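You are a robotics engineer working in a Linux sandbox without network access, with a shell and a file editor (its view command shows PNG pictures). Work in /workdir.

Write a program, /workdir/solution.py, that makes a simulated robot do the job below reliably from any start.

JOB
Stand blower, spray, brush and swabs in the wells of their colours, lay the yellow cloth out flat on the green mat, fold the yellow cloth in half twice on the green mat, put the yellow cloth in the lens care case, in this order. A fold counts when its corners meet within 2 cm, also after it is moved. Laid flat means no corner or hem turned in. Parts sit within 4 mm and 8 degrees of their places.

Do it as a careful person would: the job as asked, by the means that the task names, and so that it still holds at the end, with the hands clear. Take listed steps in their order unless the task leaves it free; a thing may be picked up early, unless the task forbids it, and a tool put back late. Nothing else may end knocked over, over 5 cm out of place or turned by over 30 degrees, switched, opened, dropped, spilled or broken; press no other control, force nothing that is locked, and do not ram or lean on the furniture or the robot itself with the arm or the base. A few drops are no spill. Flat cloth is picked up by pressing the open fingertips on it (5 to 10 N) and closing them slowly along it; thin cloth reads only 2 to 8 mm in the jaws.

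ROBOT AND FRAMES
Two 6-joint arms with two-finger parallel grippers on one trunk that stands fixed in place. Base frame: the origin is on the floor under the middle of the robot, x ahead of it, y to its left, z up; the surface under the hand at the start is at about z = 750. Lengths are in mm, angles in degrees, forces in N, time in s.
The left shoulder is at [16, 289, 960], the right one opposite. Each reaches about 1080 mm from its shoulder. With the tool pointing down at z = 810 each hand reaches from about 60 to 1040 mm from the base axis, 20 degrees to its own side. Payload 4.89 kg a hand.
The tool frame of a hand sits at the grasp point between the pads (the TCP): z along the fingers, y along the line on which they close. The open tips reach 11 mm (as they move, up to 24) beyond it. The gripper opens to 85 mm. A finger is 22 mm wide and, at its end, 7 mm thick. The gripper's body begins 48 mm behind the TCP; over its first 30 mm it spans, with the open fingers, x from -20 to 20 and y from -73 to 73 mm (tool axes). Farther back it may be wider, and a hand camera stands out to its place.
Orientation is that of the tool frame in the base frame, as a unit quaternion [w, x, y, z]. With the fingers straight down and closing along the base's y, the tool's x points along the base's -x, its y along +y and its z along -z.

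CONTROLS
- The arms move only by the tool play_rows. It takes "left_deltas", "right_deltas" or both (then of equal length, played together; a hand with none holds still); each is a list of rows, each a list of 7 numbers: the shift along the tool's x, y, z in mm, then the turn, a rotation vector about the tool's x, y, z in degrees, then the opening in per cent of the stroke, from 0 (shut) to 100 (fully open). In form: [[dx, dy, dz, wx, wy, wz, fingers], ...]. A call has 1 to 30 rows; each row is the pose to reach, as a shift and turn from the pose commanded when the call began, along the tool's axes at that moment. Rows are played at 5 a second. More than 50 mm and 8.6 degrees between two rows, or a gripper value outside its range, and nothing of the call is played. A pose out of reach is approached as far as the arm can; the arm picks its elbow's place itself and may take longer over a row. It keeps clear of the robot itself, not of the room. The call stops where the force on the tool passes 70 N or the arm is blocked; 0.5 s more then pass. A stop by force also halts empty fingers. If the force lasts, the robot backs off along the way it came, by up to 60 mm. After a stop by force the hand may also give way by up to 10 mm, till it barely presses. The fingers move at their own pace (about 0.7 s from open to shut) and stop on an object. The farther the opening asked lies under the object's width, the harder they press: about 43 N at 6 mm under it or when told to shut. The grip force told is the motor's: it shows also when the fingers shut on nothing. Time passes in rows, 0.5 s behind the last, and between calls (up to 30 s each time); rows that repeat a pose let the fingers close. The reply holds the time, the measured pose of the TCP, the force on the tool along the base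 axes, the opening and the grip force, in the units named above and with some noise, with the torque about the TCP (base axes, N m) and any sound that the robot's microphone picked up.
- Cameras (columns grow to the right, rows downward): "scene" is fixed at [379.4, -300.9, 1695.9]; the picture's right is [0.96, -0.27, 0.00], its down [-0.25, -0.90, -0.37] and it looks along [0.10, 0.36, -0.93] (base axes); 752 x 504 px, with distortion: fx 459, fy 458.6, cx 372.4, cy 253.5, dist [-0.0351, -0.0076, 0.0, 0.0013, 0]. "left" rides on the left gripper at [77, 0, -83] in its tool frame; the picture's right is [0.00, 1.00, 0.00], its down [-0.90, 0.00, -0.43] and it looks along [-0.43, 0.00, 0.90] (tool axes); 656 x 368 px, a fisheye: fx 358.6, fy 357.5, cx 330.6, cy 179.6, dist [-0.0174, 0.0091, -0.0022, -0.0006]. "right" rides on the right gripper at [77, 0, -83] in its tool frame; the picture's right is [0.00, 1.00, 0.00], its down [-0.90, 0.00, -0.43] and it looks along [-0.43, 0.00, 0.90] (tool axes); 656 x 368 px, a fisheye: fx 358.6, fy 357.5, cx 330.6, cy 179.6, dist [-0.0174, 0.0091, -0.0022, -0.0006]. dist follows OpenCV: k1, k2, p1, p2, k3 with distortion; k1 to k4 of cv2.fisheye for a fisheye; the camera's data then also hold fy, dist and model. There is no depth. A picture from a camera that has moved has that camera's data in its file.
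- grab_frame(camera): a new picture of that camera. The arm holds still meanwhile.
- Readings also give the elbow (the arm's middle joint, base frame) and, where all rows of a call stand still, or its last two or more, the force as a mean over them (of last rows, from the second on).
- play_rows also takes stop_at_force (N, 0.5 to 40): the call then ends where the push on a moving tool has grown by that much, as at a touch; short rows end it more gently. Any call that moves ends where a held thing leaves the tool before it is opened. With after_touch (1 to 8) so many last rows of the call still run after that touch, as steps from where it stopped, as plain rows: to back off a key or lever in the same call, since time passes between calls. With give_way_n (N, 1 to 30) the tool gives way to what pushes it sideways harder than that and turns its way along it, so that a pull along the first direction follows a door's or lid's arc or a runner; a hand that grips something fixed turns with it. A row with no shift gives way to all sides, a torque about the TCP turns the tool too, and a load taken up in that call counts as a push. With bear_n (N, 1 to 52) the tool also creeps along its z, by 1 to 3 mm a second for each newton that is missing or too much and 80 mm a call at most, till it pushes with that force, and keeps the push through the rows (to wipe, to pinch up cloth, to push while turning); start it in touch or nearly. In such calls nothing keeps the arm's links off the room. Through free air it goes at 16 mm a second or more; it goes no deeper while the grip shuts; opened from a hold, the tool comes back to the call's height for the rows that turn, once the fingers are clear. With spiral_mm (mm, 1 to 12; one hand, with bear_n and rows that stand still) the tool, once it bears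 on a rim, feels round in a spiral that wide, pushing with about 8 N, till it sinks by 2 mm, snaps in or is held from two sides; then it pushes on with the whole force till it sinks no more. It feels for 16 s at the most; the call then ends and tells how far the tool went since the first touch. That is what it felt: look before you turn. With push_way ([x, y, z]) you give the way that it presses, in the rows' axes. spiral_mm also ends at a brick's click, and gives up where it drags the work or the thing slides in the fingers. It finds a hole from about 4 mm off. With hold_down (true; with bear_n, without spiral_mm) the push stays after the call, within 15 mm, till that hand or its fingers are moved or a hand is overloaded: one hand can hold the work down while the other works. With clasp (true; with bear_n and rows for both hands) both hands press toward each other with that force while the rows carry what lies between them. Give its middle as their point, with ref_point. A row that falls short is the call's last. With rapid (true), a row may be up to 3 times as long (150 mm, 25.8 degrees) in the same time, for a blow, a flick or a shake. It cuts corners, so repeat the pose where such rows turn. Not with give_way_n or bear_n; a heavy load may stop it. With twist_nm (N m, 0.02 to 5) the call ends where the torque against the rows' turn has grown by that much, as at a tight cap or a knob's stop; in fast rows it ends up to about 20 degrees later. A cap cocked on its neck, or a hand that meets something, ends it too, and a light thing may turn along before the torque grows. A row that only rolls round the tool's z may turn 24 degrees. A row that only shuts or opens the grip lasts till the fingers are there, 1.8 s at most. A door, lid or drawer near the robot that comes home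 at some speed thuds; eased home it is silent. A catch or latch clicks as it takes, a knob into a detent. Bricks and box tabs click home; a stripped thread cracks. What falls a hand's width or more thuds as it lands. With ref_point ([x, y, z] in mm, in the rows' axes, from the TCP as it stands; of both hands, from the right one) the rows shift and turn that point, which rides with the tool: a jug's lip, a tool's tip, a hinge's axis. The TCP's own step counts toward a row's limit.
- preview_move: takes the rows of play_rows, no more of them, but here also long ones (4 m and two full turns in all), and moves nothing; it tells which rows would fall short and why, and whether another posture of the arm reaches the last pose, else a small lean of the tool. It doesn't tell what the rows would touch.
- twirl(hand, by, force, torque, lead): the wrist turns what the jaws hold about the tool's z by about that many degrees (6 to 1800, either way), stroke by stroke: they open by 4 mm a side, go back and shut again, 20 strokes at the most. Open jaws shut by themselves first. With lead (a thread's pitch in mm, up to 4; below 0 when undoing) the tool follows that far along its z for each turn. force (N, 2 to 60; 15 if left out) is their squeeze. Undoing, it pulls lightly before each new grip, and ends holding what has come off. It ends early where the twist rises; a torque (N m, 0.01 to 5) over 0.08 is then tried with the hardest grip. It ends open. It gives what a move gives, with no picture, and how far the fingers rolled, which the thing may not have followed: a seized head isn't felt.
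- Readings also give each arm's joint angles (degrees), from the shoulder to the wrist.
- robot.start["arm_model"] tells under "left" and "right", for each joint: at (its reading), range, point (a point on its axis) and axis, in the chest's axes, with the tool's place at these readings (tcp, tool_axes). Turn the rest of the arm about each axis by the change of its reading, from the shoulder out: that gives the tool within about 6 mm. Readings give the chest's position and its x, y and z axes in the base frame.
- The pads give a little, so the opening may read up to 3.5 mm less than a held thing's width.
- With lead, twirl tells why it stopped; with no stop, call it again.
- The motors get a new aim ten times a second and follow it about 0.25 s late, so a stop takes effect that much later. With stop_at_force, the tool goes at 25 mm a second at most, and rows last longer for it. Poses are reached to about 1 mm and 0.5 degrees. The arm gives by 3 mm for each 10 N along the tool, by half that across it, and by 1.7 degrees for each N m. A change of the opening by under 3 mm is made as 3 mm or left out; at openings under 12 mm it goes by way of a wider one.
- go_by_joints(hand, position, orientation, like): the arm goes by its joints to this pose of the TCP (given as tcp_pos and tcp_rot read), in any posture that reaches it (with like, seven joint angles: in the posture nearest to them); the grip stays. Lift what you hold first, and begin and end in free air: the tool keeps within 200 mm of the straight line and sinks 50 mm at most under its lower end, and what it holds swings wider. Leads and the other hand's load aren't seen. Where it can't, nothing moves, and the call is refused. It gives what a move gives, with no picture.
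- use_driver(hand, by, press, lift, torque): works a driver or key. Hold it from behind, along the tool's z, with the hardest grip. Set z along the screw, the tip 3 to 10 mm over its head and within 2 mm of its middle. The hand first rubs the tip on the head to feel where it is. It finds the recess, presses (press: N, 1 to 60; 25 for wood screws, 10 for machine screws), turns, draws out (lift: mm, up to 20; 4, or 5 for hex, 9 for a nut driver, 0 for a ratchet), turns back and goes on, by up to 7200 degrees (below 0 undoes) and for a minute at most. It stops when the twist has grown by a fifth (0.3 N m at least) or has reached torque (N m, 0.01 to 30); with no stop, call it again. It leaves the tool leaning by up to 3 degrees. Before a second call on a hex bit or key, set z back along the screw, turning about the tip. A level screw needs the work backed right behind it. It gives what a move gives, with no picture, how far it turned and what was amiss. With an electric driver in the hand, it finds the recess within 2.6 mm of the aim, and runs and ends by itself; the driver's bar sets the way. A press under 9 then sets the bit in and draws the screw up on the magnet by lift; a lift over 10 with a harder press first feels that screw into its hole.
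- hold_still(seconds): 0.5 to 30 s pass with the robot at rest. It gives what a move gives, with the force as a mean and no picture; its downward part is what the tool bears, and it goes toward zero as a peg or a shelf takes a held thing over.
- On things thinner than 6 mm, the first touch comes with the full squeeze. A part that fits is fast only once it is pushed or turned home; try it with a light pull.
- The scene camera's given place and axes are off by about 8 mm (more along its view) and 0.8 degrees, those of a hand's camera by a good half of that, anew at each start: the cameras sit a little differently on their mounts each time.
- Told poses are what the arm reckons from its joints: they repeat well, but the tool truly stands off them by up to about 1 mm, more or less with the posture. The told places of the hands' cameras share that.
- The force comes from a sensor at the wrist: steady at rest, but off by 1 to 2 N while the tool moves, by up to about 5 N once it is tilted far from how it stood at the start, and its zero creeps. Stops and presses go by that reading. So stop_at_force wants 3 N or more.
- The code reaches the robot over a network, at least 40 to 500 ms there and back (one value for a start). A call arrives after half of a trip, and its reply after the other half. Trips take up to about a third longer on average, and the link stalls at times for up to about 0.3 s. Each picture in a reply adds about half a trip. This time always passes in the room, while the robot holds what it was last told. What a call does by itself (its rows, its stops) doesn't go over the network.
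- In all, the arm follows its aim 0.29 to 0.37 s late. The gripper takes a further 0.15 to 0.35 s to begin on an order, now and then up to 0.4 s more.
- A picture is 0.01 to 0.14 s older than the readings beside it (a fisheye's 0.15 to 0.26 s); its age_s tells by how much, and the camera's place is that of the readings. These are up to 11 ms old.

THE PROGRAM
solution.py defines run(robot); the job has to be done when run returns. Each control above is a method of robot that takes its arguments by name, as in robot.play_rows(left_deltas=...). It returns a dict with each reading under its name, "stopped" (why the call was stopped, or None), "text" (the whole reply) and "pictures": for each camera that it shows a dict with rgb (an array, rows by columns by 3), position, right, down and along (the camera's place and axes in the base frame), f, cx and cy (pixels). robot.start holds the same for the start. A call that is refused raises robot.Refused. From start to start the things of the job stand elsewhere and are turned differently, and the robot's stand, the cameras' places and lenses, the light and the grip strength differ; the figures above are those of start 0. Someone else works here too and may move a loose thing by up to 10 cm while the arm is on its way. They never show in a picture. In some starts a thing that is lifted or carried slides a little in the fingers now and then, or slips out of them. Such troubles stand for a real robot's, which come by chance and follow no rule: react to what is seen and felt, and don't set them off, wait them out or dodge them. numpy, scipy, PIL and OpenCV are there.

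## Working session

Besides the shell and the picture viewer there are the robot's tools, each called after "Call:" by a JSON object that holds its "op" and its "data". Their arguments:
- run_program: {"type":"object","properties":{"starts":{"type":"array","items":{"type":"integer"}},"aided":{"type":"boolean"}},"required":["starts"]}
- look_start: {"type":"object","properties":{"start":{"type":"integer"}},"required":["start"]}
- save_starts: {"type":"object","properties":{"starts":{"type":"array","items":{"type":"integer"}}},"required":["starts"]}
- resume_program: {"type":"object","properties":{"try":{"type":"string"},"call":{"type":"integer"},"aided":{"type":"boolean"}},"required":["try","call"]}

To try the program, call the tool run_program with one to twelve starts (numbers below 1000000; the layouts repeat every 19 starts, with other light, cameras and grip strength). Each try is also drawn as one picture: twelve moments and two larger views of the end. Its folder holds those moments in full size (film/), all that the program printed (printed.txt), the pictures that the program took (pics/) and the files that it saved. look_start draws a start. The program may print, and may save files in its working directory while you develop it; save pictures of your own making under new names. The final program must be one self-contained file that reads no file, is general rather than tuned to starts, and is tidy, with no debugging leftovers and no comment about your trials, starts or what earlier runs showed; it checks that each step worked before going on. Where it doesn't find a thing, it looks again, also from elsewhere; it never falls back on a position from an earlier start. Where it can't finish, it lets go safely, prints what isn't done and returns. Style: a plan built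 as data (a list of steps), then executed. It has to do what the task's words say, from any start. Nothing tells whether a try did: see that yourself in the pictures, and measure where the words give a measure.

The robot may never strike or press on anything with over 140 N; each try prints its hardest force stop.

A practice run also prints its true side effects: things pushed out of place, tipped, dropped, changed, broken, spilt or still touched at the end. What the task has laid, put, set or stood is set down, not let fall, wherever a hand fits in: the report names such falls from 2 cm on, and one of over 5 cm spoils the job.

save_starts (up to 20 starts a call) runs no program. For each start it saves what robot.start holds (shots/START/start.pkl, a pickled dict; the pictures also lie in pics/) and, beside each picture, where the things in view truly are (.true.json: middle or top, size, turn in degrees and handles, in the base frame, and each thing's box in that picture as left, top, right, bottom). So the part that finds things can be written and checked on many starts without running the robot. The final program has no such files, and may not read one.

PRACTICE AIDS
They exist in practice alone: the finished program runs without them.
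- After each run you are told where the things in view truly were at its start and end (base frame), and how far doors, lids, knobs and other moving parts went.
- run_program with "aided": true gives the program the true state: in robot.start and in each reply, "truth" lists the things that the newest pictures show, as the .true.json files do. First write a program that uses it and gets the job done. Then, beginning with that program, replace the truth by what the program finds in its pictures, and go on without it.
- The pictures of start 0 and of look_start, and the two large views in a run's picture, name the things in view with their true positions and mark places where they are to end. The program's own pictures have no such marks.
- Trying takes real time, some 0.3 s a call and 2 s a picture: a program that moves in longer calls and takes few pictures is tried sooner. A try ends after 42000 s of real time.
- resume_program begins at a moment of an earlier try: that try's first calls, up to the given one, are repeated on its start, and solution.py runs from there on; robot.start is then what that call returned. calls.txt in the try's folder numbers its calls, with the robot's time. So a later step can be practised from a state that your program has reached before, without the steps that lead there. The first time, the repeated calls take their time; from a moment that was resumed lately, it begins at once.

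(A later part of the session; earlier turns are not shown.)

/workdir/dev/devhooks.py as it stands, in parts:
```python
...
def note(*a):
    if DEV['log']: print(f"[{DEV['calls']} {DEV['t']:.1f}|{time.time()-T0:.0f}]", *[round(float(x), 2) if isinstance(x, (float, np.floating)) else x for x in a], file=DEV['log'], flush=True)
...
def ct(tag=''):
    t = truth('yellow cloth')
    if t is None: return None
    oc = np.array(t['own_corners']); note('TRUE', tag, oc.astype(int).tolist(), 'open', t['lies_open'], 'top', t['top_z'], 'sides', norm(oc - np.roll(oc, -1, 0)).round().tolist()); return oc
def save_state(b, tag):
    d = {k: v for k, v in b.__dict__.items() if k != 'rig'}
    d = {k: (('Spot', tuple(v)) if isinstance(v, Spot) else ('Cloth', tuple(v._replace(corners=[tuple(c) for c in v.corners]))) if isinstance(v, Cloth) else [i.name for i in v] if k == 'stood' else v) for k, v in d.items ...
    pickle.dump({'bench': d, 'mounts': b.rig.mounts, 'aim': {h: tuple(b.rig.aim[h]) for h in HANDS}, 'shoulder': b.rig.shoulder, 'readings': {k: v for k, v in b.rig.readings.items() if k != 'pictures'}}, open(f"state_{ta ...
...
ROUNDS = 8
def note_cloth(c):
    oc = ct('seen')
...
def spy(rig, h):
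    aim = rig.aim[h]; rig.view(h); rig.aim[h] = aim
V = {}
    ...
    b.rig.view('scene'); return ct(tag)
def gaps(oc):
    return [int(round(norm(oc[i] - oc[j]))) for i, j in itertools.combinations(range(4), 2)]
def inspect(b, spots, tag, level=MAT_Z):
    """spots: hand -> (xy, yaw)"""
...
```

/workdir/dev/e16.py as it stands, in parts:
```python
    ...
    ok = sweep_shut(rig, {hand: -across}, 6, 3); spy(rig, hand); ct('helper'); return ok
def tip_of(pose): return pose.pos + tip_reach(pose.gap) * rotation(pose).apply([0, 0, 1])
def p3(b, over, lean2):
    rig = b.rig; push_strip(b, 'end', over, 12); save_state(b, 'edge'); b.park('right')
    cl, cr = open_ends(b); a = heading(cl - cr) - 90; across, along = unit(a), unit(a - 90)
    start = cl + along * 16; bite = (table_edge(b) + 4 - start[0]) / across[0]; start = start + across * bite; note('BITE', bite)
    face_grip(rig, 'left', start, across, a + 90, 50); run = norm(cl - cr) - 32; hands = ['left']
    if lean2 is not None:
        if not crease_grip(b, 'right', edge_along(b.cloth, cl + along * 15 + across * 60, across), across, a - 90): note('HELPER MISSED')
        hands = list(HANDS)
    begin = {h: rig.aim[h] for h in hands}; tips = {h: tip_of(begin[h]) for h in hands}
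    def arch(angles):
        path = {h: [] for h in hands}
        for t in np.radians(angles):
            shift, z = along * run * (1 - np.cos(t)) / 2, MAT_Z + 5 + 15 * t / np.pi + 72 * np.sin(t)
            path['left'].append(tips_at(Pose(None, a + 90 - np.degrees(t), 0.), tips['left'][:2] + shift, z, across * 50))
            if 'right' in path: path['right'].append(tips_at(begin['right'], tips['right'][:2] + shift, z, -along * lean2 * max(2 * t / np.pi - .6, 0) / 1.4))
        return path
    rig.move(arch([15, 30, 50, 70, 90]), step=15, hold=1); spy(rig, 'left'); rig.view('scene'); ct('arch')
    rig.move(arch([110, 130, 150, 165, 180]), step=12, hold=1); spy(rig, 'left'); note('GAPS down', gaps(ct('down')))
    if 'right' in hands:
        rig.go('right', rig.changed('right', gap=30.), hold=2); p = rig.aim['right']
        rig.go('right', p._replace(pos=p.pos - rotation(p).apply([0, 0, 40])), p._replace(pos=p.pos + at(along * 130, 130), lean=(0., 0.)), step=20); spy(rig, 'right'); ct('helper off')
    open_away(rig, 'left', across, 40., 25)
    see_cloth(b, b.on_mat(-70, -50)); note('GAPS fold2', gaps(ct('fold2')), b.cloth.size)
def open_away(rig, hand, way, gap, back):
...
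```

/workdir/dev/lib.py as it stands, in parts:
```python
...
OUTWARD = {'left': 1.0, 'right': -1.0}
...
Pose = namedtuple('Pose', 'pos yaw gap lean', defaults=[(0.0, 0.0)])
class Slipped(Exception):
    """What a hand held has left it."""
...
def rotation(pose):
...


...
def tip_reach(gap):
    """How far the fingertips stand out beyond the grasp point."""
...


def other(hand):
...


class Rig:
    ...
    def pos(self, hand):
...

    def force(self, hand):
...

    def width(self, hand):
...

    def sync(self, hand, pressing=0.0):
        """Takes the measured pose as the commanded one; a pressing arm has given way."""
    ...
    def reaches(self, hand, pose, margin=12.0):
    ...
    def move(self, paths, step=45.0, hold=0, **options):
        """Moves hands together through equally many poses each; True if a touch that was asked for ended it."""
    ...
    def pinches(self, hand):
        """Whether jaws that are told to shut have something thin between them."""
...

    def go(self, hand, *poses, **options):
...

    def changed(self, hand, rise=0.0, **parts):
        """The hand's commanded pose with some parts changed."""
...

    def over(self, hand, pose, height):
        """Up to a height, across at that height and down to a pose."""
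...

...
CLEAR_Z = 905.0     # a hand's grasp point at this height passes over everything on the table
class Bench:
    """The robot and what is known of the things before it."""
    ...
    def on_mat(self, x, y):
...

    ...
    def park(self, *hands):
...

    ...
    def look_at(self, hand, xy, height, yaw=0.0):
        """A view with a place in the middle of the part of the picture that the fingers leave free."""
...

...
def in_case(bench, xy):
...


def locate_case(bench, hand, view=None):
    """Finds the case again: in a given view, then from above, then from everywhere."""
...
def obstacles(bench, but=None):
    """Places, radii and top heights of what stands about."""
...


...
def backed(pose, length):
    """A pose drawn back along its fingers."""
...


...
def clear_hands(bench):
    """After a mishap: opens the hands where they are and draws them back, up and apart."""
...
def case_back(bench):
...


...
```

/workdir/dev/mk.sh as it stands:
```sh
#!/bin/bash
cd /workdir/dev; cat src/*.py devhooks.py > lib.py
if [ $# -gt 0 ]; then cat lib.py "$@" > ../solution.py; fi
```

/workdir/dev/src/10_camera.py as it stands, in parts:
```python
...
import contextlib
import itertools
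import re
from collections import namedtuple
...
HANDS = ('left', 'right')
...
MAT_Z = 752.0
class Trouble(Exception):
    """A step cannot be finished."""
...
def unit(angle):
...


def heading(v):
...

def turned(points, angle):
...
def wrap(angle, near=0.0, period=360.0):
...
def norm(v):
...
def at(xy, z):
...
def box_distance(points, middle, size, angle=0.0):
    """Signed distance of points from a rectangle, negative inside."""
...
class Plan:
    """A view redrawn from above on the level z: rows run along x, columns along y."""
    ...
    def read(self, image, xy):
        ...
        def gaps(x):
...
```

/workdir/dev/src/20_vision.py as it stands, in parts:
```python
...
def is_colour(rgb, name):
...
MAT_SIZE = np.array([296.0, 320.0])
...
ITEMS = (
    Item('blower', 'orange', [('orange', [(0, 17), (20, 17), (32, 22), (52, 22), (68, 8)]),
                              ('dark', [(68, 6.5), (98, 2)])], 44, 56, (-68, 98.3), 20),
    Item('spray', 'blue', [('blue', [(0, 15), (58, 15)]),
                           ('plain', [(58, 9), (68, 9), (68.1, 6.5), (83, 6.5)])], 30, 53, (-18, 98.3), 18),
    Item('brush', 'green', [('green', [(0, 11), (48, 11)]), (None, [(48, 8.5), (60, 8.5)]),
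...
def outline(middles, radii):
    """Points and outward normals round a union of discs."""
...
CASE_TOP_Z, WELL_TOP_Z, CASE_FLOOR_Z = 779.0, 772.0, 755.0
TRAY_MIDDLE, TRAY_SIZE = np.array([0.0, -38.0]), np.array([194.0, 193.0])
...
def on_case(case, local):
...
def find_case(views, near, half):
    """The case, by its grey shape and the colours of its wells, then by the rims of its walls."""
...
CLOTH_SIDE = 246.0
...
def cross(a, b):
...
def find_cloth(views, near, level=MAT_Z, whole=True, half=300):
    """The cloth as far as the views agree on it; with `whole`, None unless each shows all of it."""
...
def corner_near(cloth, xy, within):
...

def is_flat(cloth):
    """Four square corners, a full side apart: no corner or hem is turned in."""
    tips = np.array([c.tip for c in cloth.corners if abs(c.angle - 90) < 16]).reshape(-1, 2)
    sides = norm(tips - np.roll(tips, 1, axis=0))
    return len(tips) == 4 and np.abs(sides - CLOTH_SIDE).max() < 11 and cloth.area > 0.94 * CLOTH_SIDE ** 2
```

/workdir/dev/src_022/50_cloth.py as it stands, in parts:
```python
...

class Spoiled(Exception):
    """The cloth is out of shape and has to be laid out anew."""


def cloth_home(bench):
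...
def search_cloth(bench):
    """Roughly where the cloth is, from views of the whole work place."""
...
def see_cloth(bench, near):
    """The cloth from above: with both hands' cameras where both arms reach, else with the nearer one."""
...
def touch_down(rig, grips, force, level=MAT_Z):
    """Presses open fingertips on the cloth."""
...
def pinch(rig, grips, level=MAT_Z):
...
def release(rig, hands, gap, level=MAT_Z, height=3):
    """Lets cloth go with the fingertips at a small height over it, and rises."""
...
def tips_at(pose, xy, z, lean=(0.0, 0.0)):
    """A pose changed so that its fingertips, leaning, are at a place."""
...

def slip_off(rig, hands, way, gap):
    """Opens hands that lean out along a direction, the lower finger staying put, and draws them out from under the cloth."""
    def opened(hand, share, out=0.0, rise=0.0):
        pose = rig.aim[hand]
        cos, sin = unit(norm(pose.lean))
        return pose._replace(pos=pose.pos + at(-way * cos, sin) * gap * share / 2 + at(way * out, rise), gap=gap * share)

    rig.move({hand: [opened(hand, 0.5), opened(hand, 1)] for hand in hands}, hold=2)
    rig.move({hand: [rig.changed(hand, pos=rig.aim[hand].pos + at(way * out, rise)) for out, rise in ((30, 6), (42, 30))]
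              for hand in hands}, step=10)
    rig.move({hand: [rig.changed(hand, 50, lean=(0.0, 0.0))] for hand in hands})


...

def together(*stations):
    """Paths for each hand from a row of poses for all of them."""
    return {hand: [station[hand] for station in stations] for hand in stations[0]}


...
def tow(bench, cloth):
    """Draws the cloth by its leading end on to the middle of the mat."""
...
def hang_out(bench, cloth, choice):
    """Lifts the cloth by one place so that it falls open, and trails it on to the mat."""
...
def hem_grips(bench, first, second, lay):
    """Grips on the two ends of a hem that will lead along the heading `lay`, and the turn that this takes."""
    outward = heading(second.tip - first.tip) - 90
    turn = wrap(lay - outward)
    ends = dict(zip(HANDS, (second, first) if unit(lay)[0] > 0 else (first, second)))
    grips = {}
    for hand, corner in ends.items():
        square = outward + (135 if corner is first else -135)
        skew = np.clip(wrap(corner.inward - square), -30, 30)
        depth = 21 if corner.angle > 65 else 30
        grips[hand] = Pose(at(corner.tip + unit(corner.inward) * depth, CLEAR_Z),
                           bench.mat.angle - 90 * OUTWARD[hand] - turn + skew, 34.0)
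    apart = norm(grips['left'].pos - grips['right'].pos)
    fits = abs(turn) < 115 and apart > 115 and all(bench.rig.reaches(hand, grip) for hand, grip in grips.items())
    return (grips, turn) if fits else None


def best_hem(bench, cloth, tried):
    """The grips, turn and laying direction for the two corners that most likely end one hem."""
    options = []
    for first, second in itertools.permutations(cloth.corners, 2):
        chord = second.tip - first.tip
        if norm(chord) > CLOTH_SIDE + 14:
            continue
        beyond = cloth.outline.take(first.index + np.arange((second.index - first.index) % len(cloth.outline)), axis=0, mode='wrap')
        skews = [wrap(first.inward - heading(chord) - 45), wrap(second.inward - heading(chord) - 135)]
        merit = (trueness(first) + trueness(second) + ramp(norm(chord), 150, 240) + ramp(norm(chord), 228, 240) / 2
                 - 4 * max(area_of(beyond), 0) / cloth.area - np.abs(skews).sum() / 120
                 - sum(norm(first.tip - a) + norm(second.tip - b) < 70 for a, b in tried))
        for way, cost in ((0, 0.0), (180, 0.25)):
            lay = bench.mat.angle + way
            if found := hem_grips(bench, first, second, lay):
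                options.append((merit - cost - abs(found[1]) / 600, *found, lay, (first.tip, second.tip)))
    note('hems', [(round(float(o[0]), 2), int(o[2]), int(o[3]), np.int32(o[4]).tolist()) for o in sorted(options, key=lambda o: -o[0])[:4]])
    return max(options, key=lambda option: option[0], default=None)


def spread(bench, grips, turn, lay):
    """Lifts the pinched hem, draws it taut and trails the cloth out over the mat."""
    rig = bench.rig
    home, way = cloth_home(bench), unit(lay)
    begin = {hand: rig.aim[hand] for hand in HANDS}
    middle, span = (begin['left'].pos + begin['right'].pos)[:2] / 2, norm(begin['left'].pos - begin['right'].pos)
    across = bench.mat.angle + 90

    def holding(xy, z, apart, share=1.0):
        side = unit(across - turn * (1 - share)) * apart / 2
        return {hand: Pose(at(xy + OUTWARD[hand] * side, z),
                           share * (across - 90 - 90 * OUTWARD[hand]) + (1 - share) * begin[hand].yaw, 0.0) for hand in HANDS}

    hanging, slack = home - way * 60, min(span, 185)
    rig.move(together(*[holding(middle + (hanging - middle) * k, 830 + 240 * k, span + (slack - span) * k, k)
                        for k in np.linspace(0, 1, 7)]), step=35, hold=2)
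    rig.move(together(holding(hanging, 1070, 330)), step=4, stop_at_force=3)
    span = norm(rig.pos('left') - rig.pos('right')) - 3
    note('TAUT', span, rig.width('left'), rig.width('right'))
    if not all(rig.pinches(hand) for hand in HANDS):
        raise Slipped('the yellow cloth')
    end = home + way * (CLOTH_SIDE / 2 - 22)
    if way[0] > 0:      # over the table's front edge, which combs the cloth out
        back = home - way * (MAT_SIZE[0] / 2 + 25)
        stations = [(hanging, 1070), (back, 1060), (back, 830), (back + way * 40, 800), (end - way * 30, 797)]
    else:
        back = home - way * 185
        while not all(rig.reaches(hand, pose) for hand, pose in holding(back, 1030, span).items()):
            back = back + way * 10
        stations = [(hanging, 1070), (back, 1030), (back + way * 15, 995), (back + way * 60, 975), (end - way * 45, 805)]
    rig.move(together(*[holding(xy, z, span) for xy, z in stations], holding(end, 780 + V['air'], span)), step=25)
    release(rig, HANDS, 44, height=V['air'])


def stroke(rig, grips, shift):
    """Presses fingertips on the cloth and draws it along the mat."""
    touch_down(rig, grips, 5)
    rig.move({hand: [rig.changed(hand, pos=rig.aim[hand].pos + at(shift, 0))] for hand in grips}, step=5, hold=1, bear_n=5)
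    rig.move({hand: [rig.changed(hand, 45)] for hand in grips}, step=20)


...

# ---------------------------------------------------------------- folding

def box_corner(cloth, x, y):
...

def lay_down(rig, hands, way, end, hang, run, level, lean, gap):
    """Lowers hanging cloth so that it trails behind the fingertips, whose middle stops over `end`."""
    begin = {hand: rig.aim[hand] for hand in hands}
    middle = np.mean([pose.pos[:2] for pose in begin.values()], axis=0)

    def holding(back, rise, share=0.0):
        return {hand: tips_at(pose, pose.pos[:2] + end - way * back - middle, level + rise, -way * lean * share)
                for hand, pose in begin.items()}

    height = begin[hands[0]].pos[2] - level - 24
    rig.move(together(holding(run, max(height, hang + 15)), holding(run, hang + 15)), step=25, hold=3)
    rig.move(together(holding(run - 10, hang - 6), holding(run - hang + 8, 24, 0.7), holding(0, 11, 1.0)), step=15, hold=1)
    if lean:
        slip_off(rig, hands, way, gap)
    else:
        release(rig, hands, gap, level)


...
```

View /tmp/m.jpg

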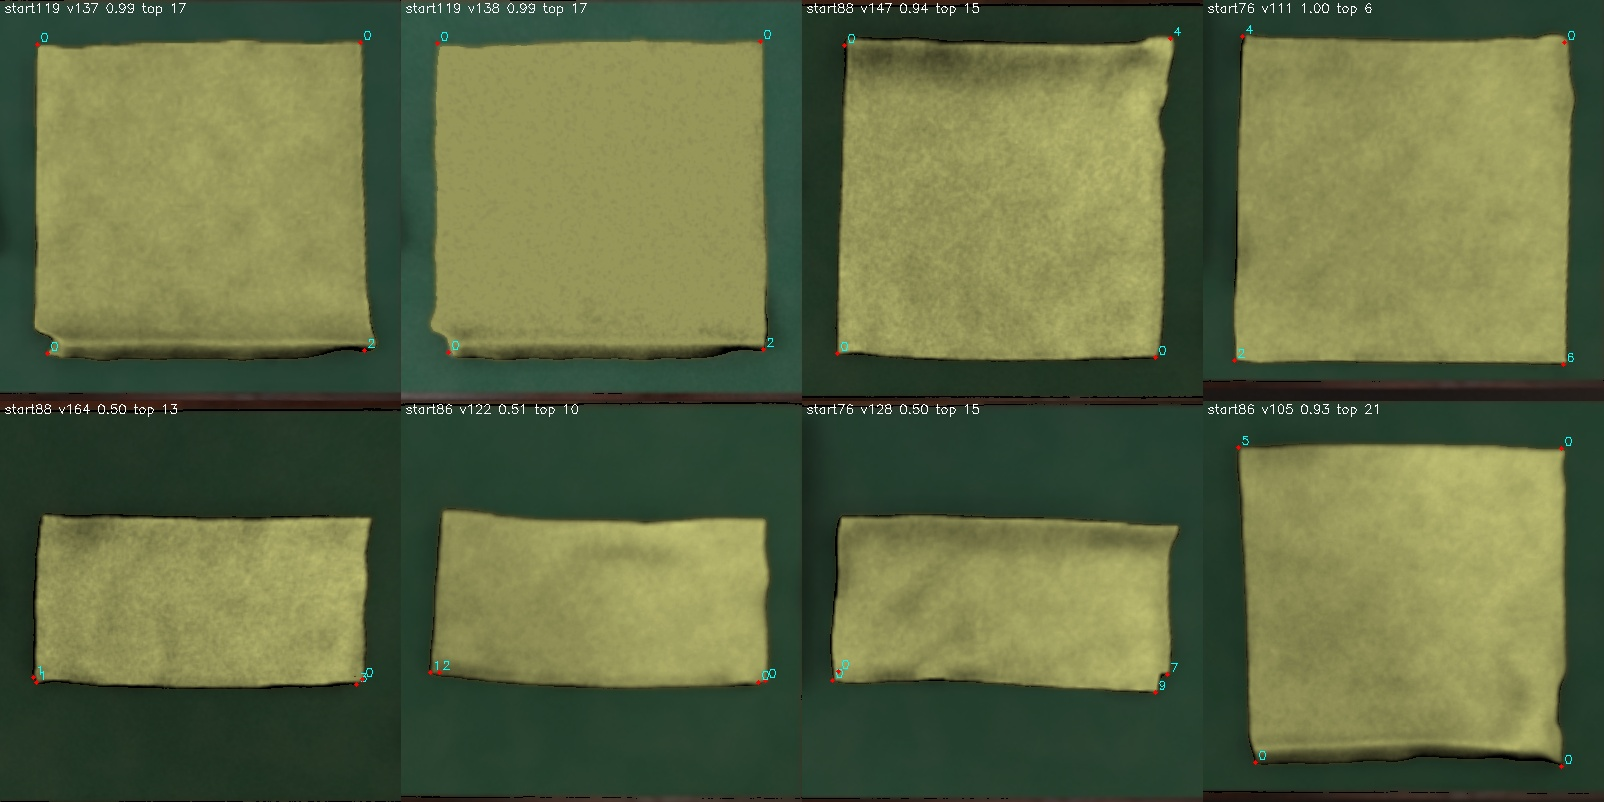

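```bash
cd /workdir/dev; python3 - <<'E'
p='src/50_cloth.py'; s=open(p).read()
def cut(s,a,b,new):
    i=s.index(a); j=s.index(b,i) if b else len(s); return s[:i]+new+s[j:]
s=cut(s,"def slip_off(rig","def together(",'''def tip_of(pose):
    return pose.pos + tip_reach(pose.gap) * rotation(pose).apply([0, 0, 1])


def give_up_hold(bench):
    """After a slip or a stop: lays on the mat what a hand still holds, and clears the hands."""
    rig = bench.rig
    for hand in HANDS:
        rig.sync(hand)
    holders = [hand for hand in HANDS if rig.pinches(hand)][:1]
    with contextlib.suppress(Slipped, Blocked):
        for hand in holders:
            free = other(hand)
            rig.go(free, rig.changed(free, gap=30.0), hold=2)
            rig.go(free, rig.changed(free, pos=rig.aim[free].pos + [0, OUTWARD[free] * 60, 30]), step=20)
            bench.park(free)
            over_mat = rig.changed(hand, pos=at(bench.on_mat(-60, 0), 1030), lean=(0.0, 0.0))
            rig.go(hand, *rig.over(hand, over_mat, 1030), over_mat._replace(pos=at(bench.on_mat(70, 0), 800)), step=30)
            release(rig, [hand], 40)
            return
    clear_hands(bench)


''')
s=s.replace("-30, 30)\n        depth","-22, 22)\n        depth")
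s=s.replace("for way, cost in ((0, 0.0), (180, 0.25)):","for way, cost in ((0, 0.0), (180, -0.6 if is_spread(cloth) else 0.25)):")
s=cut(s,"def spread(bench","# ---------------------------------------------------------------- folding",'''def spread(bench, grips, turn, lay):
    """Lifts the pinched hem, draws it taut and trails the cloth out over the mat.

    Either way one hem passes the table's front edge, which combs it out: the trailing hem on the way out, and on the
    way in the held one, which is let go beyond the edge.
    """
    rig = bench.rig
    home, way = cloth_home(bench), unit(lay)
    begin = {hand: rig.aim[hand] for hand in HANDS}
    middle, span = (begin['left'].pos + begin['right'].pos)[:2] / 2, norm(begin['left'].pos - begin['right'].pos)
    across = bench.mat.angle + 90

    def holding(xy, z, apart, share=1.0):
        side = unit(across - turn * (1 - share)) * apart / 2
        return {hand: Pose(at(xy + OUTWARD[hand] * side, z),
                           share * (across - 90 - 90 * OUTWARD[hand]) + (1 - share) * begin[hand].yaw, 0.0) for hand in HANDS}

    hanging, slack = home - way * 60, np.clip(span - 8, 150, 195)
    rig.move(together(*[holding(middle + (hanging - middle) * k, 830 + 240 * k, span + (slack - span) * k, k)
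                        for k in np.linspace(0, 1, 7)]), step=35, hold=1)
    rig.move(together(holding(hanging, 1070, 330)), step=4, stop_at_force=3)
    span = norm(rig.pos('left') - rig.pos('right')) - 3
    note('TAUT', span, rig.width('left'), rig.width('right'), 'lay', lay)
    if not all(rig.pinches(hand) for hand in HANDS):
        raise Slipped('the yellow cloth')
    if way[0] > 0:
        back, end = home - way * (MAT_SIZE[0] / 2 + 25), home + way * 83
        stations = [(hanging, 1070), (back, 1060), (back, 830), (back + way * 40, 800), (end - way * 30, 797)]
    else:
        back, end = home - way * 160, bench.on_mat(-TABLE_EDGE - V['hook'], -8)
        while not all(rig.reaches(hand, pose) for hand, pose in holding(back, 1030, span).items()):
            back = back + way * 10
        stations = [(hanging, 1070), (back, 1030), (back + way * 15, 995), (back + way * 60, 975), (end - way * 85, 805)]
    rig.move(together(*[holding(xy, z, span) for xy, z in stations], holding(end, 788, span)), step=25)
    release(rig, HANDS, 44, height=12 if way[0] > 0 else V['air'])


def draw_in(bench, cloth):
    """Presses on the cloth by its far corners and draws it from the table's edge to the middle of the mat."""
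    rig = bench.rig
    far = cloth.outline[turned(cloth.outline - cloth.middle, -cloth.angle)[:, 0] > cloth.size[0] / 2 - 25].mean(axis=0)
    grips = {hand: Pose(at(far + turned([-24, OUTWARD[hand] * 90], cloth.angle), CLEAR_Z), cloth.angle - 90 * OUTWARD[hand], 0.0)
             for hand in HANDS}
    touch_down(rig, grips, 5)
    goals = {hand: bench.on_mat(CLOTH_SIDE / 2 - 25, OUTWARD[hand] * 90 - 8) for hand in HANDS}
    rig.move({hand: [Pose(at(goals[hand], rig.aim[hand].pos[2]), bench.mat.angle - 90 * OUTWARD[hand], 0.0)] for hand in HANDS},
             step=5, hold=1, bear_n=5)
    rig.move({hand: [rig.changed(hand, 45)] for hand in HANDS}, step=20)


def is_spread(cloth):
    tips = np.array([c.tip for c in cloth.corners if abs(c.angle - 90) < 28]).reshape(-1, 2)
    return len(tips) >= 3 and cloth.size.min() > 205 and cloth.size.max() < 270 and cloth.area > 0.8 * CLOTH_SIDE ** 2


def overhang(bench, xy):
    """How far places are beyond the table's front edge."""
    return -TABLE_EDGE - turned(xy - bench.mat.middle, -bench.mat.angle)[..., 0]


def is_on_mat(bench, cloth):
    return box_distance(cloth.outline, bench.mat.middle, MAT_SIZE, bench.mat.angle).max() < 2


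def lay_flat(bench):
    near = bench.cloth.middle if bench.cloth else bench.heap.mean(axis=0) if len(bench.heap) else search_cloth(bench)
    tried, stale, widest, drawn = [], 0, 0.0, False
    for attempt in range(ROUNDS):
        cloth = see_cloth(bench, near)
        if is_flat(cloth, 0.8 * attempt) and is_on_mat(bench, cloth):
            return
        stale, widest = (0, cloth.area) if cloth.area > 1.04 * widest else (stale + 1, widest)
        near = cloth_home(bench)
        try:
            if in_case(bench, cloth.middle):
                near = hang_out(bench, cloth, attempt)
            elif norm(cloth.outline.mean(axis=0) - near) > 110:
                near = tow(bench, cloth)
            elif not drawn and is_spread(cloth) and abs(cloth.angle - bench.mat.angle) < 20 and overhang(bench, cloth.outline).max() > -12:
                drawn, stale = True, stale - 1
                draw_in(bench, cloth)
            elif (stale < 4 or is_spread(cloth)) and (hem := best_hem(bench, cloth, tried)):
                _, grips, turn, lay, ends = hem
                tried, drawn = tried[-1:] + [ends], False
                if pinch(bench.rig, grips):
                    spread(bench, grips, turn, lay)
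                    tried = []
            else:
                near, stale, widest = hang_out(bench, cloth, attempt), 0, 0.0
        except (Slipped, Blocked) as mishap:
            note('MISHAP', mishap)
            give_up_hold(bench)
    raise Trouble('the yellow cloth does not lie flat')


''')
s=cut(s,"def lay_down(rig",None,'''def corner_of(cloth, x, y):
    """The outline's corner by a corner of its rectangle."""
    corner = corner_near(cloth, box_corner(cloth, x, y), 22)
    return corner.tip if corner else box_corner(cloth, x, y)


def edge_along(cloth, start, way):
    """Where a line from a place inside the cloth crosses its outline."""
    offsets = cloth.outline - start
    ahead = offsets[(offsets @ way > 0) & (np.abs(cross(way, offsets)) < 9)] @ way
    if not len(ahead):
        raise Spoiled
    return start + way * np.median(ahead)


def is_strip(cloth):
    return (np.abs(cloth.size - [CLOTH_SIDE / 2, CLOTH_SIDE]) < [V.get('tol', 14), 16]).all() and cloth.area > 0.86 * cloth.size.prod()


def is_packet(cloth):
    return (np.abs(cloth.size - CLOTH_SIDE / 2) < V.get('tol', 24)).all() and cloth.area > 0.8 * cloth.size.prod()


def fold_once(bench):
    """Lifts the cloth by the middles of its side hems, so that it hangs in half, and lays it down, fold farthest."""
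    rig = bench.rig
    for gap in (40.0, 46.0, 52.0, 42.0):
        cloth = bench.cloth
        if not is_flat(cloth, 8):
            raise Spoiled
        middles = {hand: (corner_of(cloth, -1, OUTWARD[hand]) + corner_of(cloth, 1, OUTWARD[hand])) / 2 for hand in HANDS}
        angle = heading(middles['left'] - middles['right']) - 90
        grips = {hand: Pose(at(middles[hand] - unit(angle + 90) * OUTWARD[hand] * 16, CLEAR_Z), angle - 90 * OUTWARD[hand], gap)
                 for hand in HANDS}
        if still_there(bench, grips) and pinch(rig, grips):
            break
        see_cloth(bench, cloth.middle)
    else:
        raise Spoiled
    half = norm(grips['left'].pos - grips['right'].pos) / 2

    def holding(x, rise):
        return {hand: Pose(at(bench.on_mat(x, OUTWARD[hand] * half - 8), MAT_Z + 24 + rise), bench.mat.angle - 90 * OUTWARD[hand], 0.0)
                for hand in HANDS}

    rig.move({hand: [rig.changed(hand, pos=at(rig.aim[hand].pos, CLEAR_Z))] for hand in HANDS}, step=25)
    rig.move(together(holding(-130, 125)), step=25, hold=3)
    rig.move(together(holding(-120, 102), holding(-30, 24), holding(28, 11)), step=15, hold=1)
    release(rig, HANDS, 30)
    strip = see_cloth(bench, bench.on_mat(-30, 0))
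    note('GAPS fold1', gaps(ct('fold1')), strip.size)
    if not is_strip(strip):
        raise Spoiled


def still_there(bench, poses):
    """Goes over some grips and looks whether the cloth's outline is where it was last seen."""
    rig, cloth = bench.rig, bench.cloth
    rig.move({hand: rig.over(hand, pose, CLEAR_Z) for hand, pose in poses.items()}, hold=2)
    for hand, pose in poses.items():
        plan = Plan(rig.view(hand), pose.pos, 110, MAT_Z + 2, 2.0)
        inside = np.zeros(plan.seen.shape, np.uint8)
        cv2.fillPoly(inside, [np.int32((cloth.outline - plan.origin)[:, ::-1] / plan.step)], 1)
        differs = ndimage.binary_opening((is_colour(plan.rgb, 'yellow') != inside) & plan.seen, np.ones((7, 7)))
        note('differs', differs.sum() * 4)
        if differs.sum() * plan.step ** 2 > 600:
            return False
    return True


def push_out(bench, spot, over, angle, sides, gap):
    """Pushes folded cloth by its far fold till it lies at an angle with a spot of it beyond the table's edge.

    The fingers' sides push, with their tips on the mat; `sides` tells for each hand where along the fold.
    """
    rig, cloth = bench.rig, bench.cloth
    begin = heading(corner_of(cloth, -1, 1) - corner_of(cloth, -1, -1)) - 90
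    contacts = np.array([edge_along(cloth, cloth.middle + unit(begin + 90) * side, unit(begin)) for side in sides.values()])
    goals = spot + turned(contacts - spot, angle - begin) - unit(bench.mat.angle) * (over - overhang(bench, spot))
    goals -= unit(bench.mat.angle + 90) * ((goals - contacts).mean(axis=0) @ unit((angle + begin) / 2 + 90))
    starts = {hand: Pose(at(xy + unit(begin) * 23, CLEAR_Z), begin, gap) for hand, xy in zip(sides, contacts)}
    if not still_there(bench, starts):
        return
    touch_down(rig, starts, 2.5)
    rig.move({hand: [Pose(at(xy + unit(way) * 11, rig.pos(hand)[2] - 0.2), way, gap) for xy, way in ((contact, begin), (goal, angle))]
              for hand, contact, goal in zip(sides, contacts, goals)}, step=5, hold=1)
    spy(rig, list(sides)[0])
    rig.move({hand: [rig.changed(hand, pos=rig.aim[hand].pos + at(unit(angle) * back, rise)) for back, rise in ((7, 2), (12, 80))]
              for hand in sides}, step=20)


def take_by_faces(bench, hand, spot, inward, yaw, lean):
    """Takes all layers of cloth that stands out over the table's edge, one finger above and one below; True if it has them."""
    rig = bench.rig
    place = spot + inward * (overhang(bench, spot) + 3) / (inward @ unit(bench.mat.angle))
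    shut = tips_at(Pose(None, yaw, 0.0), place, MAT_Z + 5, inward * lean)
    grip = shut._replace(gap=54.0)
    rig.go(hand, *rig.over(hand, backed(grip, 50), CLEAR_Z), hold=1)
    f0 = rig.force(hand)
    rig.go(hand, grip, step=15, hold=2)
    spy(rig, hand); note('ATGRIP', rig.pos(hand) - grip.pos, rig.force(hand) - f0)
    rig.go(hand, *[grip._replace(gap=gap) for gap in (42, 30, 18, 0)], hold=2)
    note('FACE', rig.width(hand), rig.pos(hand) - grip.pos, rig.force(hand) - f0); spy(rig, hand); ct('gripped')
    if rig.pinches(hand):
        rig.aim[hand] = shut
        return True
    rig.go(hand, grip, hold=2)
    rig.go(hand, backed(grip, 50), step=15)
    return False


def take_fold(rig, hand, edge, outward, yaw):
    """Pinches a fold: one finger presses on the cloth inside it and the other sweeps in along the mat."""
    grip = Pose(at(edge - outward * 5, CLEAR_Z), yaw, 34.0)
    rig.go(hand, *rig.over(hand, grip, 960))
    touch_down(rig, {hand: grip}, 6)
    begin = rig.aim[hand]
    rig.go(hand, *[begin._replace(pos=begin.pos - at(outward * (34 - max(gap, 2)) / 2, 0), gap=gap)
                   for gap in (*np.repeat([29, 24, 18, 13], 2), 2, 0)], bear_n=6)
    rig.go(hand, rig.changed(hand, 3), hold=1)
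    note('HELPER', rig.width(hand)); spy(rig, hand); ct('helper')


def open_away(rig, hand, inward, gap, back):
    """Opens a leaning hand over the ground and draws its lower finger out from between the layers."""
    rig.go(hand, rig.changed(hand, gap=gap), hold=3)
    spy(rig, hand); ct('opened')
    rig.go(hand, *[rig.changed(hand, pos=rig.aim[hand].pos + at(-inward * out, rise))
                   for out, rise in ((back / 2, 1), (back, 12), (back + 5, 50))], step=10)
    rig.go(hand, rig.changed(hand, 70, lean=(0.0, 0.0)))


def fold_again(bench):
    """Pushes the strip's left corners over the table's edge, takes that end there and turns it over on to the right end."""
    rig = bench.rig
    for _ in range(6):
        strip = bench.cloth
        if not is_strip(strip):
            raise Spoiled
        left, right = corner_of(strip, -1, 1), corner_of(strip, -1, -1)
        angle = heading(left - right) - 90
        across, along = unit(angle), unit(angle - 90)
        spot = left + along * 16
        note('OVER', overhang(bench, spot), angle)
        slant, lean = next((pair for pair in ((V['slant'], 50), (V['slant'], 42), (25, 40)) if turns_over(bench, spot, *pair)), (25, 40))
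        if overhang(bench, spot) < V['over'] - 4:
            push_out(bench, spot, V['over'], bench.mat.angle + slant, {'left': 92, 'right': -92}, 28.0)
        else:
            bench.park('right')
            if take_by_faces(bench, 'left', spot, across, angle + 90, lean):
                break
        see_cloth(bench, bench.on_mat(-80, 0)); note('GAPS pushed', gaps(ct('pushed')), bench.cloth.size)
    else:
        raise Spoiled
    hands = ['left']
    if V['lean2'] is not None:
        take_fold(rig, 'right', edge_along(strip, left + along * 15 + across * 60, across), across, angle - 90)
        hands = HANDS
    begin = {hand: rig.aim[hand] for hand in HANDS}

    def arch(turn):
        shift = along * (norm(left - right) - 32) * (1 - unit(turn)[0]) / 2
        z = MAT_Z + 5 + 15 * turn / 180 + 72 * unit(turn)[1]
        poses = {'left': tips_at(Pose(None, angle + 90 - turn, 0.0), tip_of(begin['left'])[:2] + shift, z, across * lean),
                 'right': tips_at(begin['right'], tip_of(begin['right'])[:2] + shift, z, -along * (V['lean2'] or 0) * max(turn - 54, 0) / 126)}
        return {hand: poses[hand] for hand in hands}

    rig.move(together(*map(arch, (15, 30, 50, 70, 90))), step=15, hold=1); spy(rig, 'left'); rig.view('scene'); ct('arch')
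    rig.move(together(*map(arch, (110, 130, 150, 165, 180))), step=12, hold=1); spy(rig, 'left'); note('GAPS down', gaps(ct('down')))
    if 'right' in hands:
        rig.go('right', rig.changed('right', gap=30.0), hold=2)
        rig.go('right', backed(rig.aim['right'], 40), rig.changed('right', pos=rig.aim['right'].pos + at(along * 130, 130), lean=(0.0, 0.0)), step=20)
        spy(rig, 'right'); ct('helper off')
    open_away(rig, 'left', across, 40.0, 25)
    packet = see_cloth(bench, box_corner(strip, 0, -0.5))
    note('GAPS fold2', gaps(ct('fold2')), packet.size)
    if not is_packet(packet):
        raise Spoiled


def turns_over(bench, spot, slant, lean):
    """Whether the left arm, leaning, reaches both ends of the strip at the table's edge."""
    start = spot + unit(bench.mat.angle) * overhang(bench, spot)
    angle = bench.mat.angle + slant
    return all(bench.rig.reaches('left', tips_at(Pose(None, angle + 90 - turn, 0.0), start + unit(angle - 90) * 212 * turn / 180, z, unit(angle) * lean))
               and norm((start - unit(angle) * 266 * unit(lean)[1]) - bench.rig.shoulder['left'][:2]) > V['near']
               for turn, z in ((0, MAT_Z + 5), (90, MAT_Z + 85), (180, MAT_Z + 20)))


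# ---------------------------------------------------------------- packing

# Balls round the gripper and its camera, in the tool's axes: x, y, z, radius.
HAND_BALLS = np.array([(0, 25, -10, 14), (0, -25, -10, 14), (0, 48, -58, 24), (0, -48, -58, 24),
                       (0, 0, -105, 48), (0, 0, -165, 48), (77, 0, -92, 32)], float)


def hand_room(bench, pose):
    """The room between a hand in any pose and the things that stand about."""
    balls = pose.pos + rotation(pose).apply(HAND_BALLS[:, :3])
    return min((np.min(np.hypot(np.maximum(norm(balls[:, :2] - place) - radius, 0), np.maximum(balls[:, 2] - top, 0)) - HAND_BALLS[:, 3])
                for place, radius, top in obstacles(bench)), default=100.0)


def tray_path(bench, way, roll):
    """Poses that lower the hanging packet into the tray and trail it out there, the fingers pointing along a heading."""
    tray = on_case(bench.case, TRAY_MIDDLE) + unit(way - 90) * (CLOTH_SIDE / 4 - V['spot'])
    return [tips_at(Pose(None, way + roll, 0.0), tray + unit(way) * ahead, CASE_FLOOR_Z + rise, unit(way) * 35)
            for ahead, rise in ((72, 227), (72, 122), (64, 100), (-20, 32), (-36, 20))]


def tray_way(bench, hand, rolls):
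    """The heading and the roll of the hand with which the packet is best laid in the tray."""
    options = []
    for way, roll in itertools.product(wrap(bench.case.angle + np.arange(0, 360, 90)), rolls):
        path = tray_path(bench, way, roll)
        if all(bench.rig.reaches(hand, pose) for pose in path):
            options.append((min(*(hand_room(bench, pose) for pose in path), 25) - 0.1 * abs(way - 10) - 0.01 * roll, way, roll))
    note('ways', np.round(options).tolist())
    if not options:
        raise Trouble('the lens care case is out of reach')
    return max(options)[1:]


def pack(bench):
    """Pushes the packet's corners over the table's edge, takes all four layers there and trails it into the tray."""
    rig, hand = bench.rig, 'left'
    bench.park(other(hand))
    locate_case(bench, hand)
    _, roll = tray_way(bench, hand, (-90, 90))
    for _ in range(6):
        packet = bench.cloth
        if not is_packet(packet):
            raise Spoiled
        bench.park(other(hand))
        angle = heading(corner_of(packet, -1, 1) - corner_of(packet, -1, -1)) - 90
        inward = unit(angle)
        spot = edge_along(packet, corner_of(packet, -1, -1) + turned([30, V['spot']], angle), -inward)
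        note('OVER2', overhang(bench, spot), angle)
        if overhang(bench, spot) < V['over2'] - 4:
            push_out(bench, spot, V['over2'], bench.mat.angle - 3, {hand: 0}, 64.0)
        elif take_by_faces(bench, hand, spot, inward, angle + roll, 45):
            break
        see_cloth(bench, packet.middle); note('GAPS pushed2', gaps(ct('pushed2')), bench.cloth.size)
    else:
        raise Spoiled
    begin, bench.busy = rig.aim[hand], hand
    rig.go(hand, *[tips_at(begin, tip_of(begin)[:2] + inward * ahead, MAT_Z + rise, inward * lean)
                   for ahead, rise, lean in ((5, 25, 45), (40, 80, 40), (85, 130, 35), (85, 230, 35))], step=20, hold=2)
    spy(rig, hand); rig.view('scene'); note('GAPS hang', gaps(ct('hang')), rig.width(hand))
    way, _ = tray_way(bench, hand, [roll])
    rig.go(hand, tray_path(bench, way, roll)[0], step=30, hold=2)
    bench.case = find_case([rig.view(hand), rig.view('scene')], bench.case.middle, 130) or bench.case
    path = tray_path(bench, *tray_way(bench, hand, [roll]))
    rig.go(hand, *path[:2], step=20, hold=3); spy(rig, hand); ct('over tray')
    rig.go(hand, *path[2:], step=12, hold=1); spy(rig, hand); note('GAPS laid', gaps(ct('laid')), rig.force(hand))
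    bench.busy = None
    open_away(rig, hand, path[-1].lean / norm(path[-1].lean), 36.0, 10)
    check_packed(bench)


def check_packed(bench):
    bench.park('right')
    tray = on_case(bench.case, TRAY_MIDDLE)
    view = bench.look_at('left', tray, 1080)
    case = locate_case(bench, 'left', view)
    bench.cloth = packet = find_cloth([view], tray, CASE_FLOOR_Z) or see_cloth(bench, tray)
    note_cloth(packet); note('GAPS tray', gaps(ct('tray')), packet.size)
    if not is_packet(packet) or box_distance(packet.outline, on_case(case, TRAY_MIDDLE), TRAY_SIZE, case.angle).max() > 0:
        raise Spoiled
''')
s=s.replace('''class Spoiled(Exception):''','''TABLE_EDGE = MAT_SIZE[0] / 2 + 6     # from the middle of the mat


class Spoiled(Exception):''')
open(p,'w').write(s)
p='src/20_vision.py'; s=open(p).read()
s=cut(s,"def is_flat(cloth):",None,'''def is_flat(cloth, allowance):
    """Four square corners, a full side apart: no corner or hem is turned in. Ripples may take an allowance off a side."""
    tips = np.array([c.tip for c in cloth.corners if abs(c.angle - 90) < 12 + allowance]).reshape(-1, 2)
    short = 8 + min(allowance, 8)
    return (len(tips) == 4 and np.abs(norm(tips - np.roll(tips, 1, axis=0)) - CLOTH_SIDE).max() < short
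            and cloth.area > CLOTH_SIDE * (CLOTH_SIDE - short + 2))
''')
open(p,'w').write(s)
open('src/90_main.py','w').write('''

# ---------------------------------------------------------------- the plan

# again: the step to go back to when this one finds the cloth out of shape.
Step = namedtuple('Step', 'name action again', defaults=[None])
MAKE_ROOM = 'make room on the mat'
PLAN = [
    Step('look over the table', survey),
    *[Step(f'stand the {item.name} in its well', functools.partial(stand_item, item=item)) for item in ITEMS],
    Step(MAKE_ROOM, make_room),
    Step('check the items before the cloth', check_items),
    Step('lay the cloth out flat', lay_flat, MAKE_ROOM),
    Step('fold the cloth in half', fold_once, MAKE_ROOM),
    Step('fold the cloth in half again', fold_again, MAKE_ROOM),
    Step('put the cloth in the case', pack, MAKE_ROOM),
    Step('put the case back in its place', case_back),
    Step('check the items', check_items),
    Step('check the cloth', check_packed, MAKE_ROOM),
]
SETBACKS = 4


def execute(bench, plan):
    """Does the steps in their order and tells the names of those that are not done."""
    names = [step.name for step in plan]
    index, setbacks = 0, 0
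    while index < len(plan):
        step = plan[index]
        try:
            step.action(bench)
            note('DONE', step.name); save_state(bench, str(index))
            index += 1
        except (Spoiled, Slipped, Blocked) as mishap:
            note('SETBACK', step.name, repr(mishap), traceback.format_exc()[-400:])
            if not isinstance(mishap, Spoiled):
                give_up_hold(bench)
            setbacks += 1
            if setbacks > SETBACKS:
                break
            index = names.index(step.again or step.name)
        except (Trouble, bench.rig.robot.Refused) as trouble:
            print(f'Cannot {step.name}: {trouble}')
            break
    return names[index:]


def run(robot):
    bench = Bench(robot)
    undone = execute(bench, PLAN)
    with contextlib.suppress(Trouble, Slipped, Blocked, robot.Refused):
        if undone:
            give_up_hold(bench)
            case_back(bench)
        bench.park(*HANDS)
    print('Not done: ' + '; '.join(undone) if undone else 'The job is done.')
''')
p='src/10_camera.py'; s=open(p).read()
s=s.replace("import itertools\n","import functools\nimport itertools\n"); open(p,'w').write(s)
p='devhooks.py'; s=open(p).read()
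s=s.replace("def gaps(oc):\n","def gaps(oc):\n    if oc is None: return None\n")
s=s.replace("V = {}\n","V = dict(hook=10, air=6, slant=14, over=17, lean2=45, near=0, spot=42, over2=19)\n")
open(p,'w').write(s)
E
./mk.sh; python3 -c "import lib"; cat e15.py | head -40; grep -h "Step\|fall short\|short" ../runs/021_start0/log.txt | head -5 | cut -c1-300
```

```text
def rows_of(rig, hand, poses):
    start, back = rig.aim[hand].pos, rotation(rig.aim[hand]).inv()
    return [[*back.apply(p.pos - start).tolist(), *(back * rotation(p)).as_rotvec(degrees=True).tolist(), p.gap / .85] for p in poses]
def run(robot):
    b = Bench(Spy(robot)); rig = b.rig
    b.park(*HANDS)
    def show(tag, P):
        try: t = robot.preview_move(**{h + '_deltas': rows_of(rig, h, p) for h, p in P.items()})['text']
        except robot.Refused as x: t = 'REFUSED ' + str(x)
        note(tag, '#', t[:600].replace('\n', ' | '))
    for x, y in ((380, 10), (380, 160), (600, 60), (800, 10)):
        for yaw in (0, 45, 90, 135):
            for gap in (0., 32.):
                show(f'side {x} {y} yaw{yaw} gap{gap}', {h: [Pose(np.array([x, y + OUTWARD[h] * d / 2, 780.]), -OUTWARD[h] * yaw, gap) for d in (300, 200, 185, 170, 160, 150, 140, 130, 120, 110)] for h in HANDS})
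    for xm, yc in ((494, 10), (494, 60), (494, 110), (494, 160), (544, 60), (544, 110), (644, 60), (694, 10), (694, 60)):
        xe = xm - 154; yc -= 15
        for th in (12, 25):
            ac, al = unit(th), unit(th - 90)
            for L in (40, 50):
                p0 = np.array([xe + 3, yc + 105 * ac[0]])
                def g(s, z, yaw, gap=0.): return tips_at(Pose(None, yaw + th, gap), p0 + al * s, z, ac * L)
                path = [Pose(np.array([450., yc + 200, 950]), 45., 0.), g(0, 850, 90.), g(0, 756, 90., 50.)._replace(pos=g(0, 756, 90.).pos - at(ac * 35, -30)), g(0, 756, 90.), g(45, 820, 45.), g(105, 830, 0.), g(165, 820, -45.), g(210, 765, -90.)]
                def k(s, z, l): return tips_at(Pose(None, 90. + th, 0.), p0 + ac * 97 + al * s, z, -al * l)
                help_ = [Pose(np.array([650., -300, 1000]), 45., 0.), k(0, 850, 0), k(0, 800, 0), k(0, 756, 0), k(45, 820, 0), k(105, 830, 10), k(165, 820, 30), k(210, 765, 45)]
                show(f'p3 {xm} {yc + 15} th{th} L{L}', {'left': path, 'right': help_})
        for hand in HANDS:
            s = OUTWARD[hand]; ax = unit(0)
            def g(y, z, yaw): return tips_at(Pose(None, yaw, 0.), [xe + 3, yc + y], z, ax * 50)
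            def k(y, z): return tips_at(Pose(None, 0., 0.), [xe + 92, yc + y], z, -ax * 0)
            show(f'p6 {xm} {yc + 15} {hand}', {hand: [Pose(np.array([450., yc + s * 200, 950]), s * 45., 0.), g(0, 850, s * 90.), g(0, 756, s * 90.), g(0, 900, s * 90.), g(60, 900, s * 90.), g(-90, 770, 0.)],
                 other(hand): [Pose(np.array([650., -s * 400, 1000]), 0., 0.), k(0, 850), k(0, 756), k(0, 900), k(60, 900), k(-90, 770)]})
[1 3.7|65] p3 494 10 th25 L50 # left hand would fall short: row 3 (row 3: joint 6 at its end (1 is at the shoulder); short by 13.0 mm and 0.0 degrees; another posture of the arm reaches the last pose)
[1 3.7|84] p3 494 110 th12 L50 # left hand would fall short: row 2, 3, 4 (row 2: the arm would meet the robot's body; short by 53.0 mm and 22.0 degrees; another posture of the arm reaches the last pose)
[1 3.7|93] p3 494 160 th12 L40 # left hand would fall short: row 2, 3, 4, 5 (row 2: the arm would meet the robot's body; short by 56.0 mm and 22.0 degrees; another posture of the arm reaches the last pose) | right hand would fall short: row 4 (row 4: the arm would meet the other arm; short by 21.0 m
[1 3.7|95] p3 494 160 th12 L50 # left hand would fall short: row 2, 3, 4, 5 (row 2: the arm would meet the robot's body; short by 80.0 mm and 33.0 degrees; another posture of the arm reaches the last pose) | right hand would fall short: row 4 (row 4: the arm would meet the other arm; short by 41.0 m
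[1 3.7|99] p3 494 160 th25 L50 # left hand would fall short: row 2, 3, 4, 5 (row 2: the arm would meet the robot's body; short by 69.0 mm and 31.0 degrees; another posture of the arm reaches the last pose) | right hand would fall short: row 4 (row 4: the arm would meet the other arm; short by 30.0 m
```

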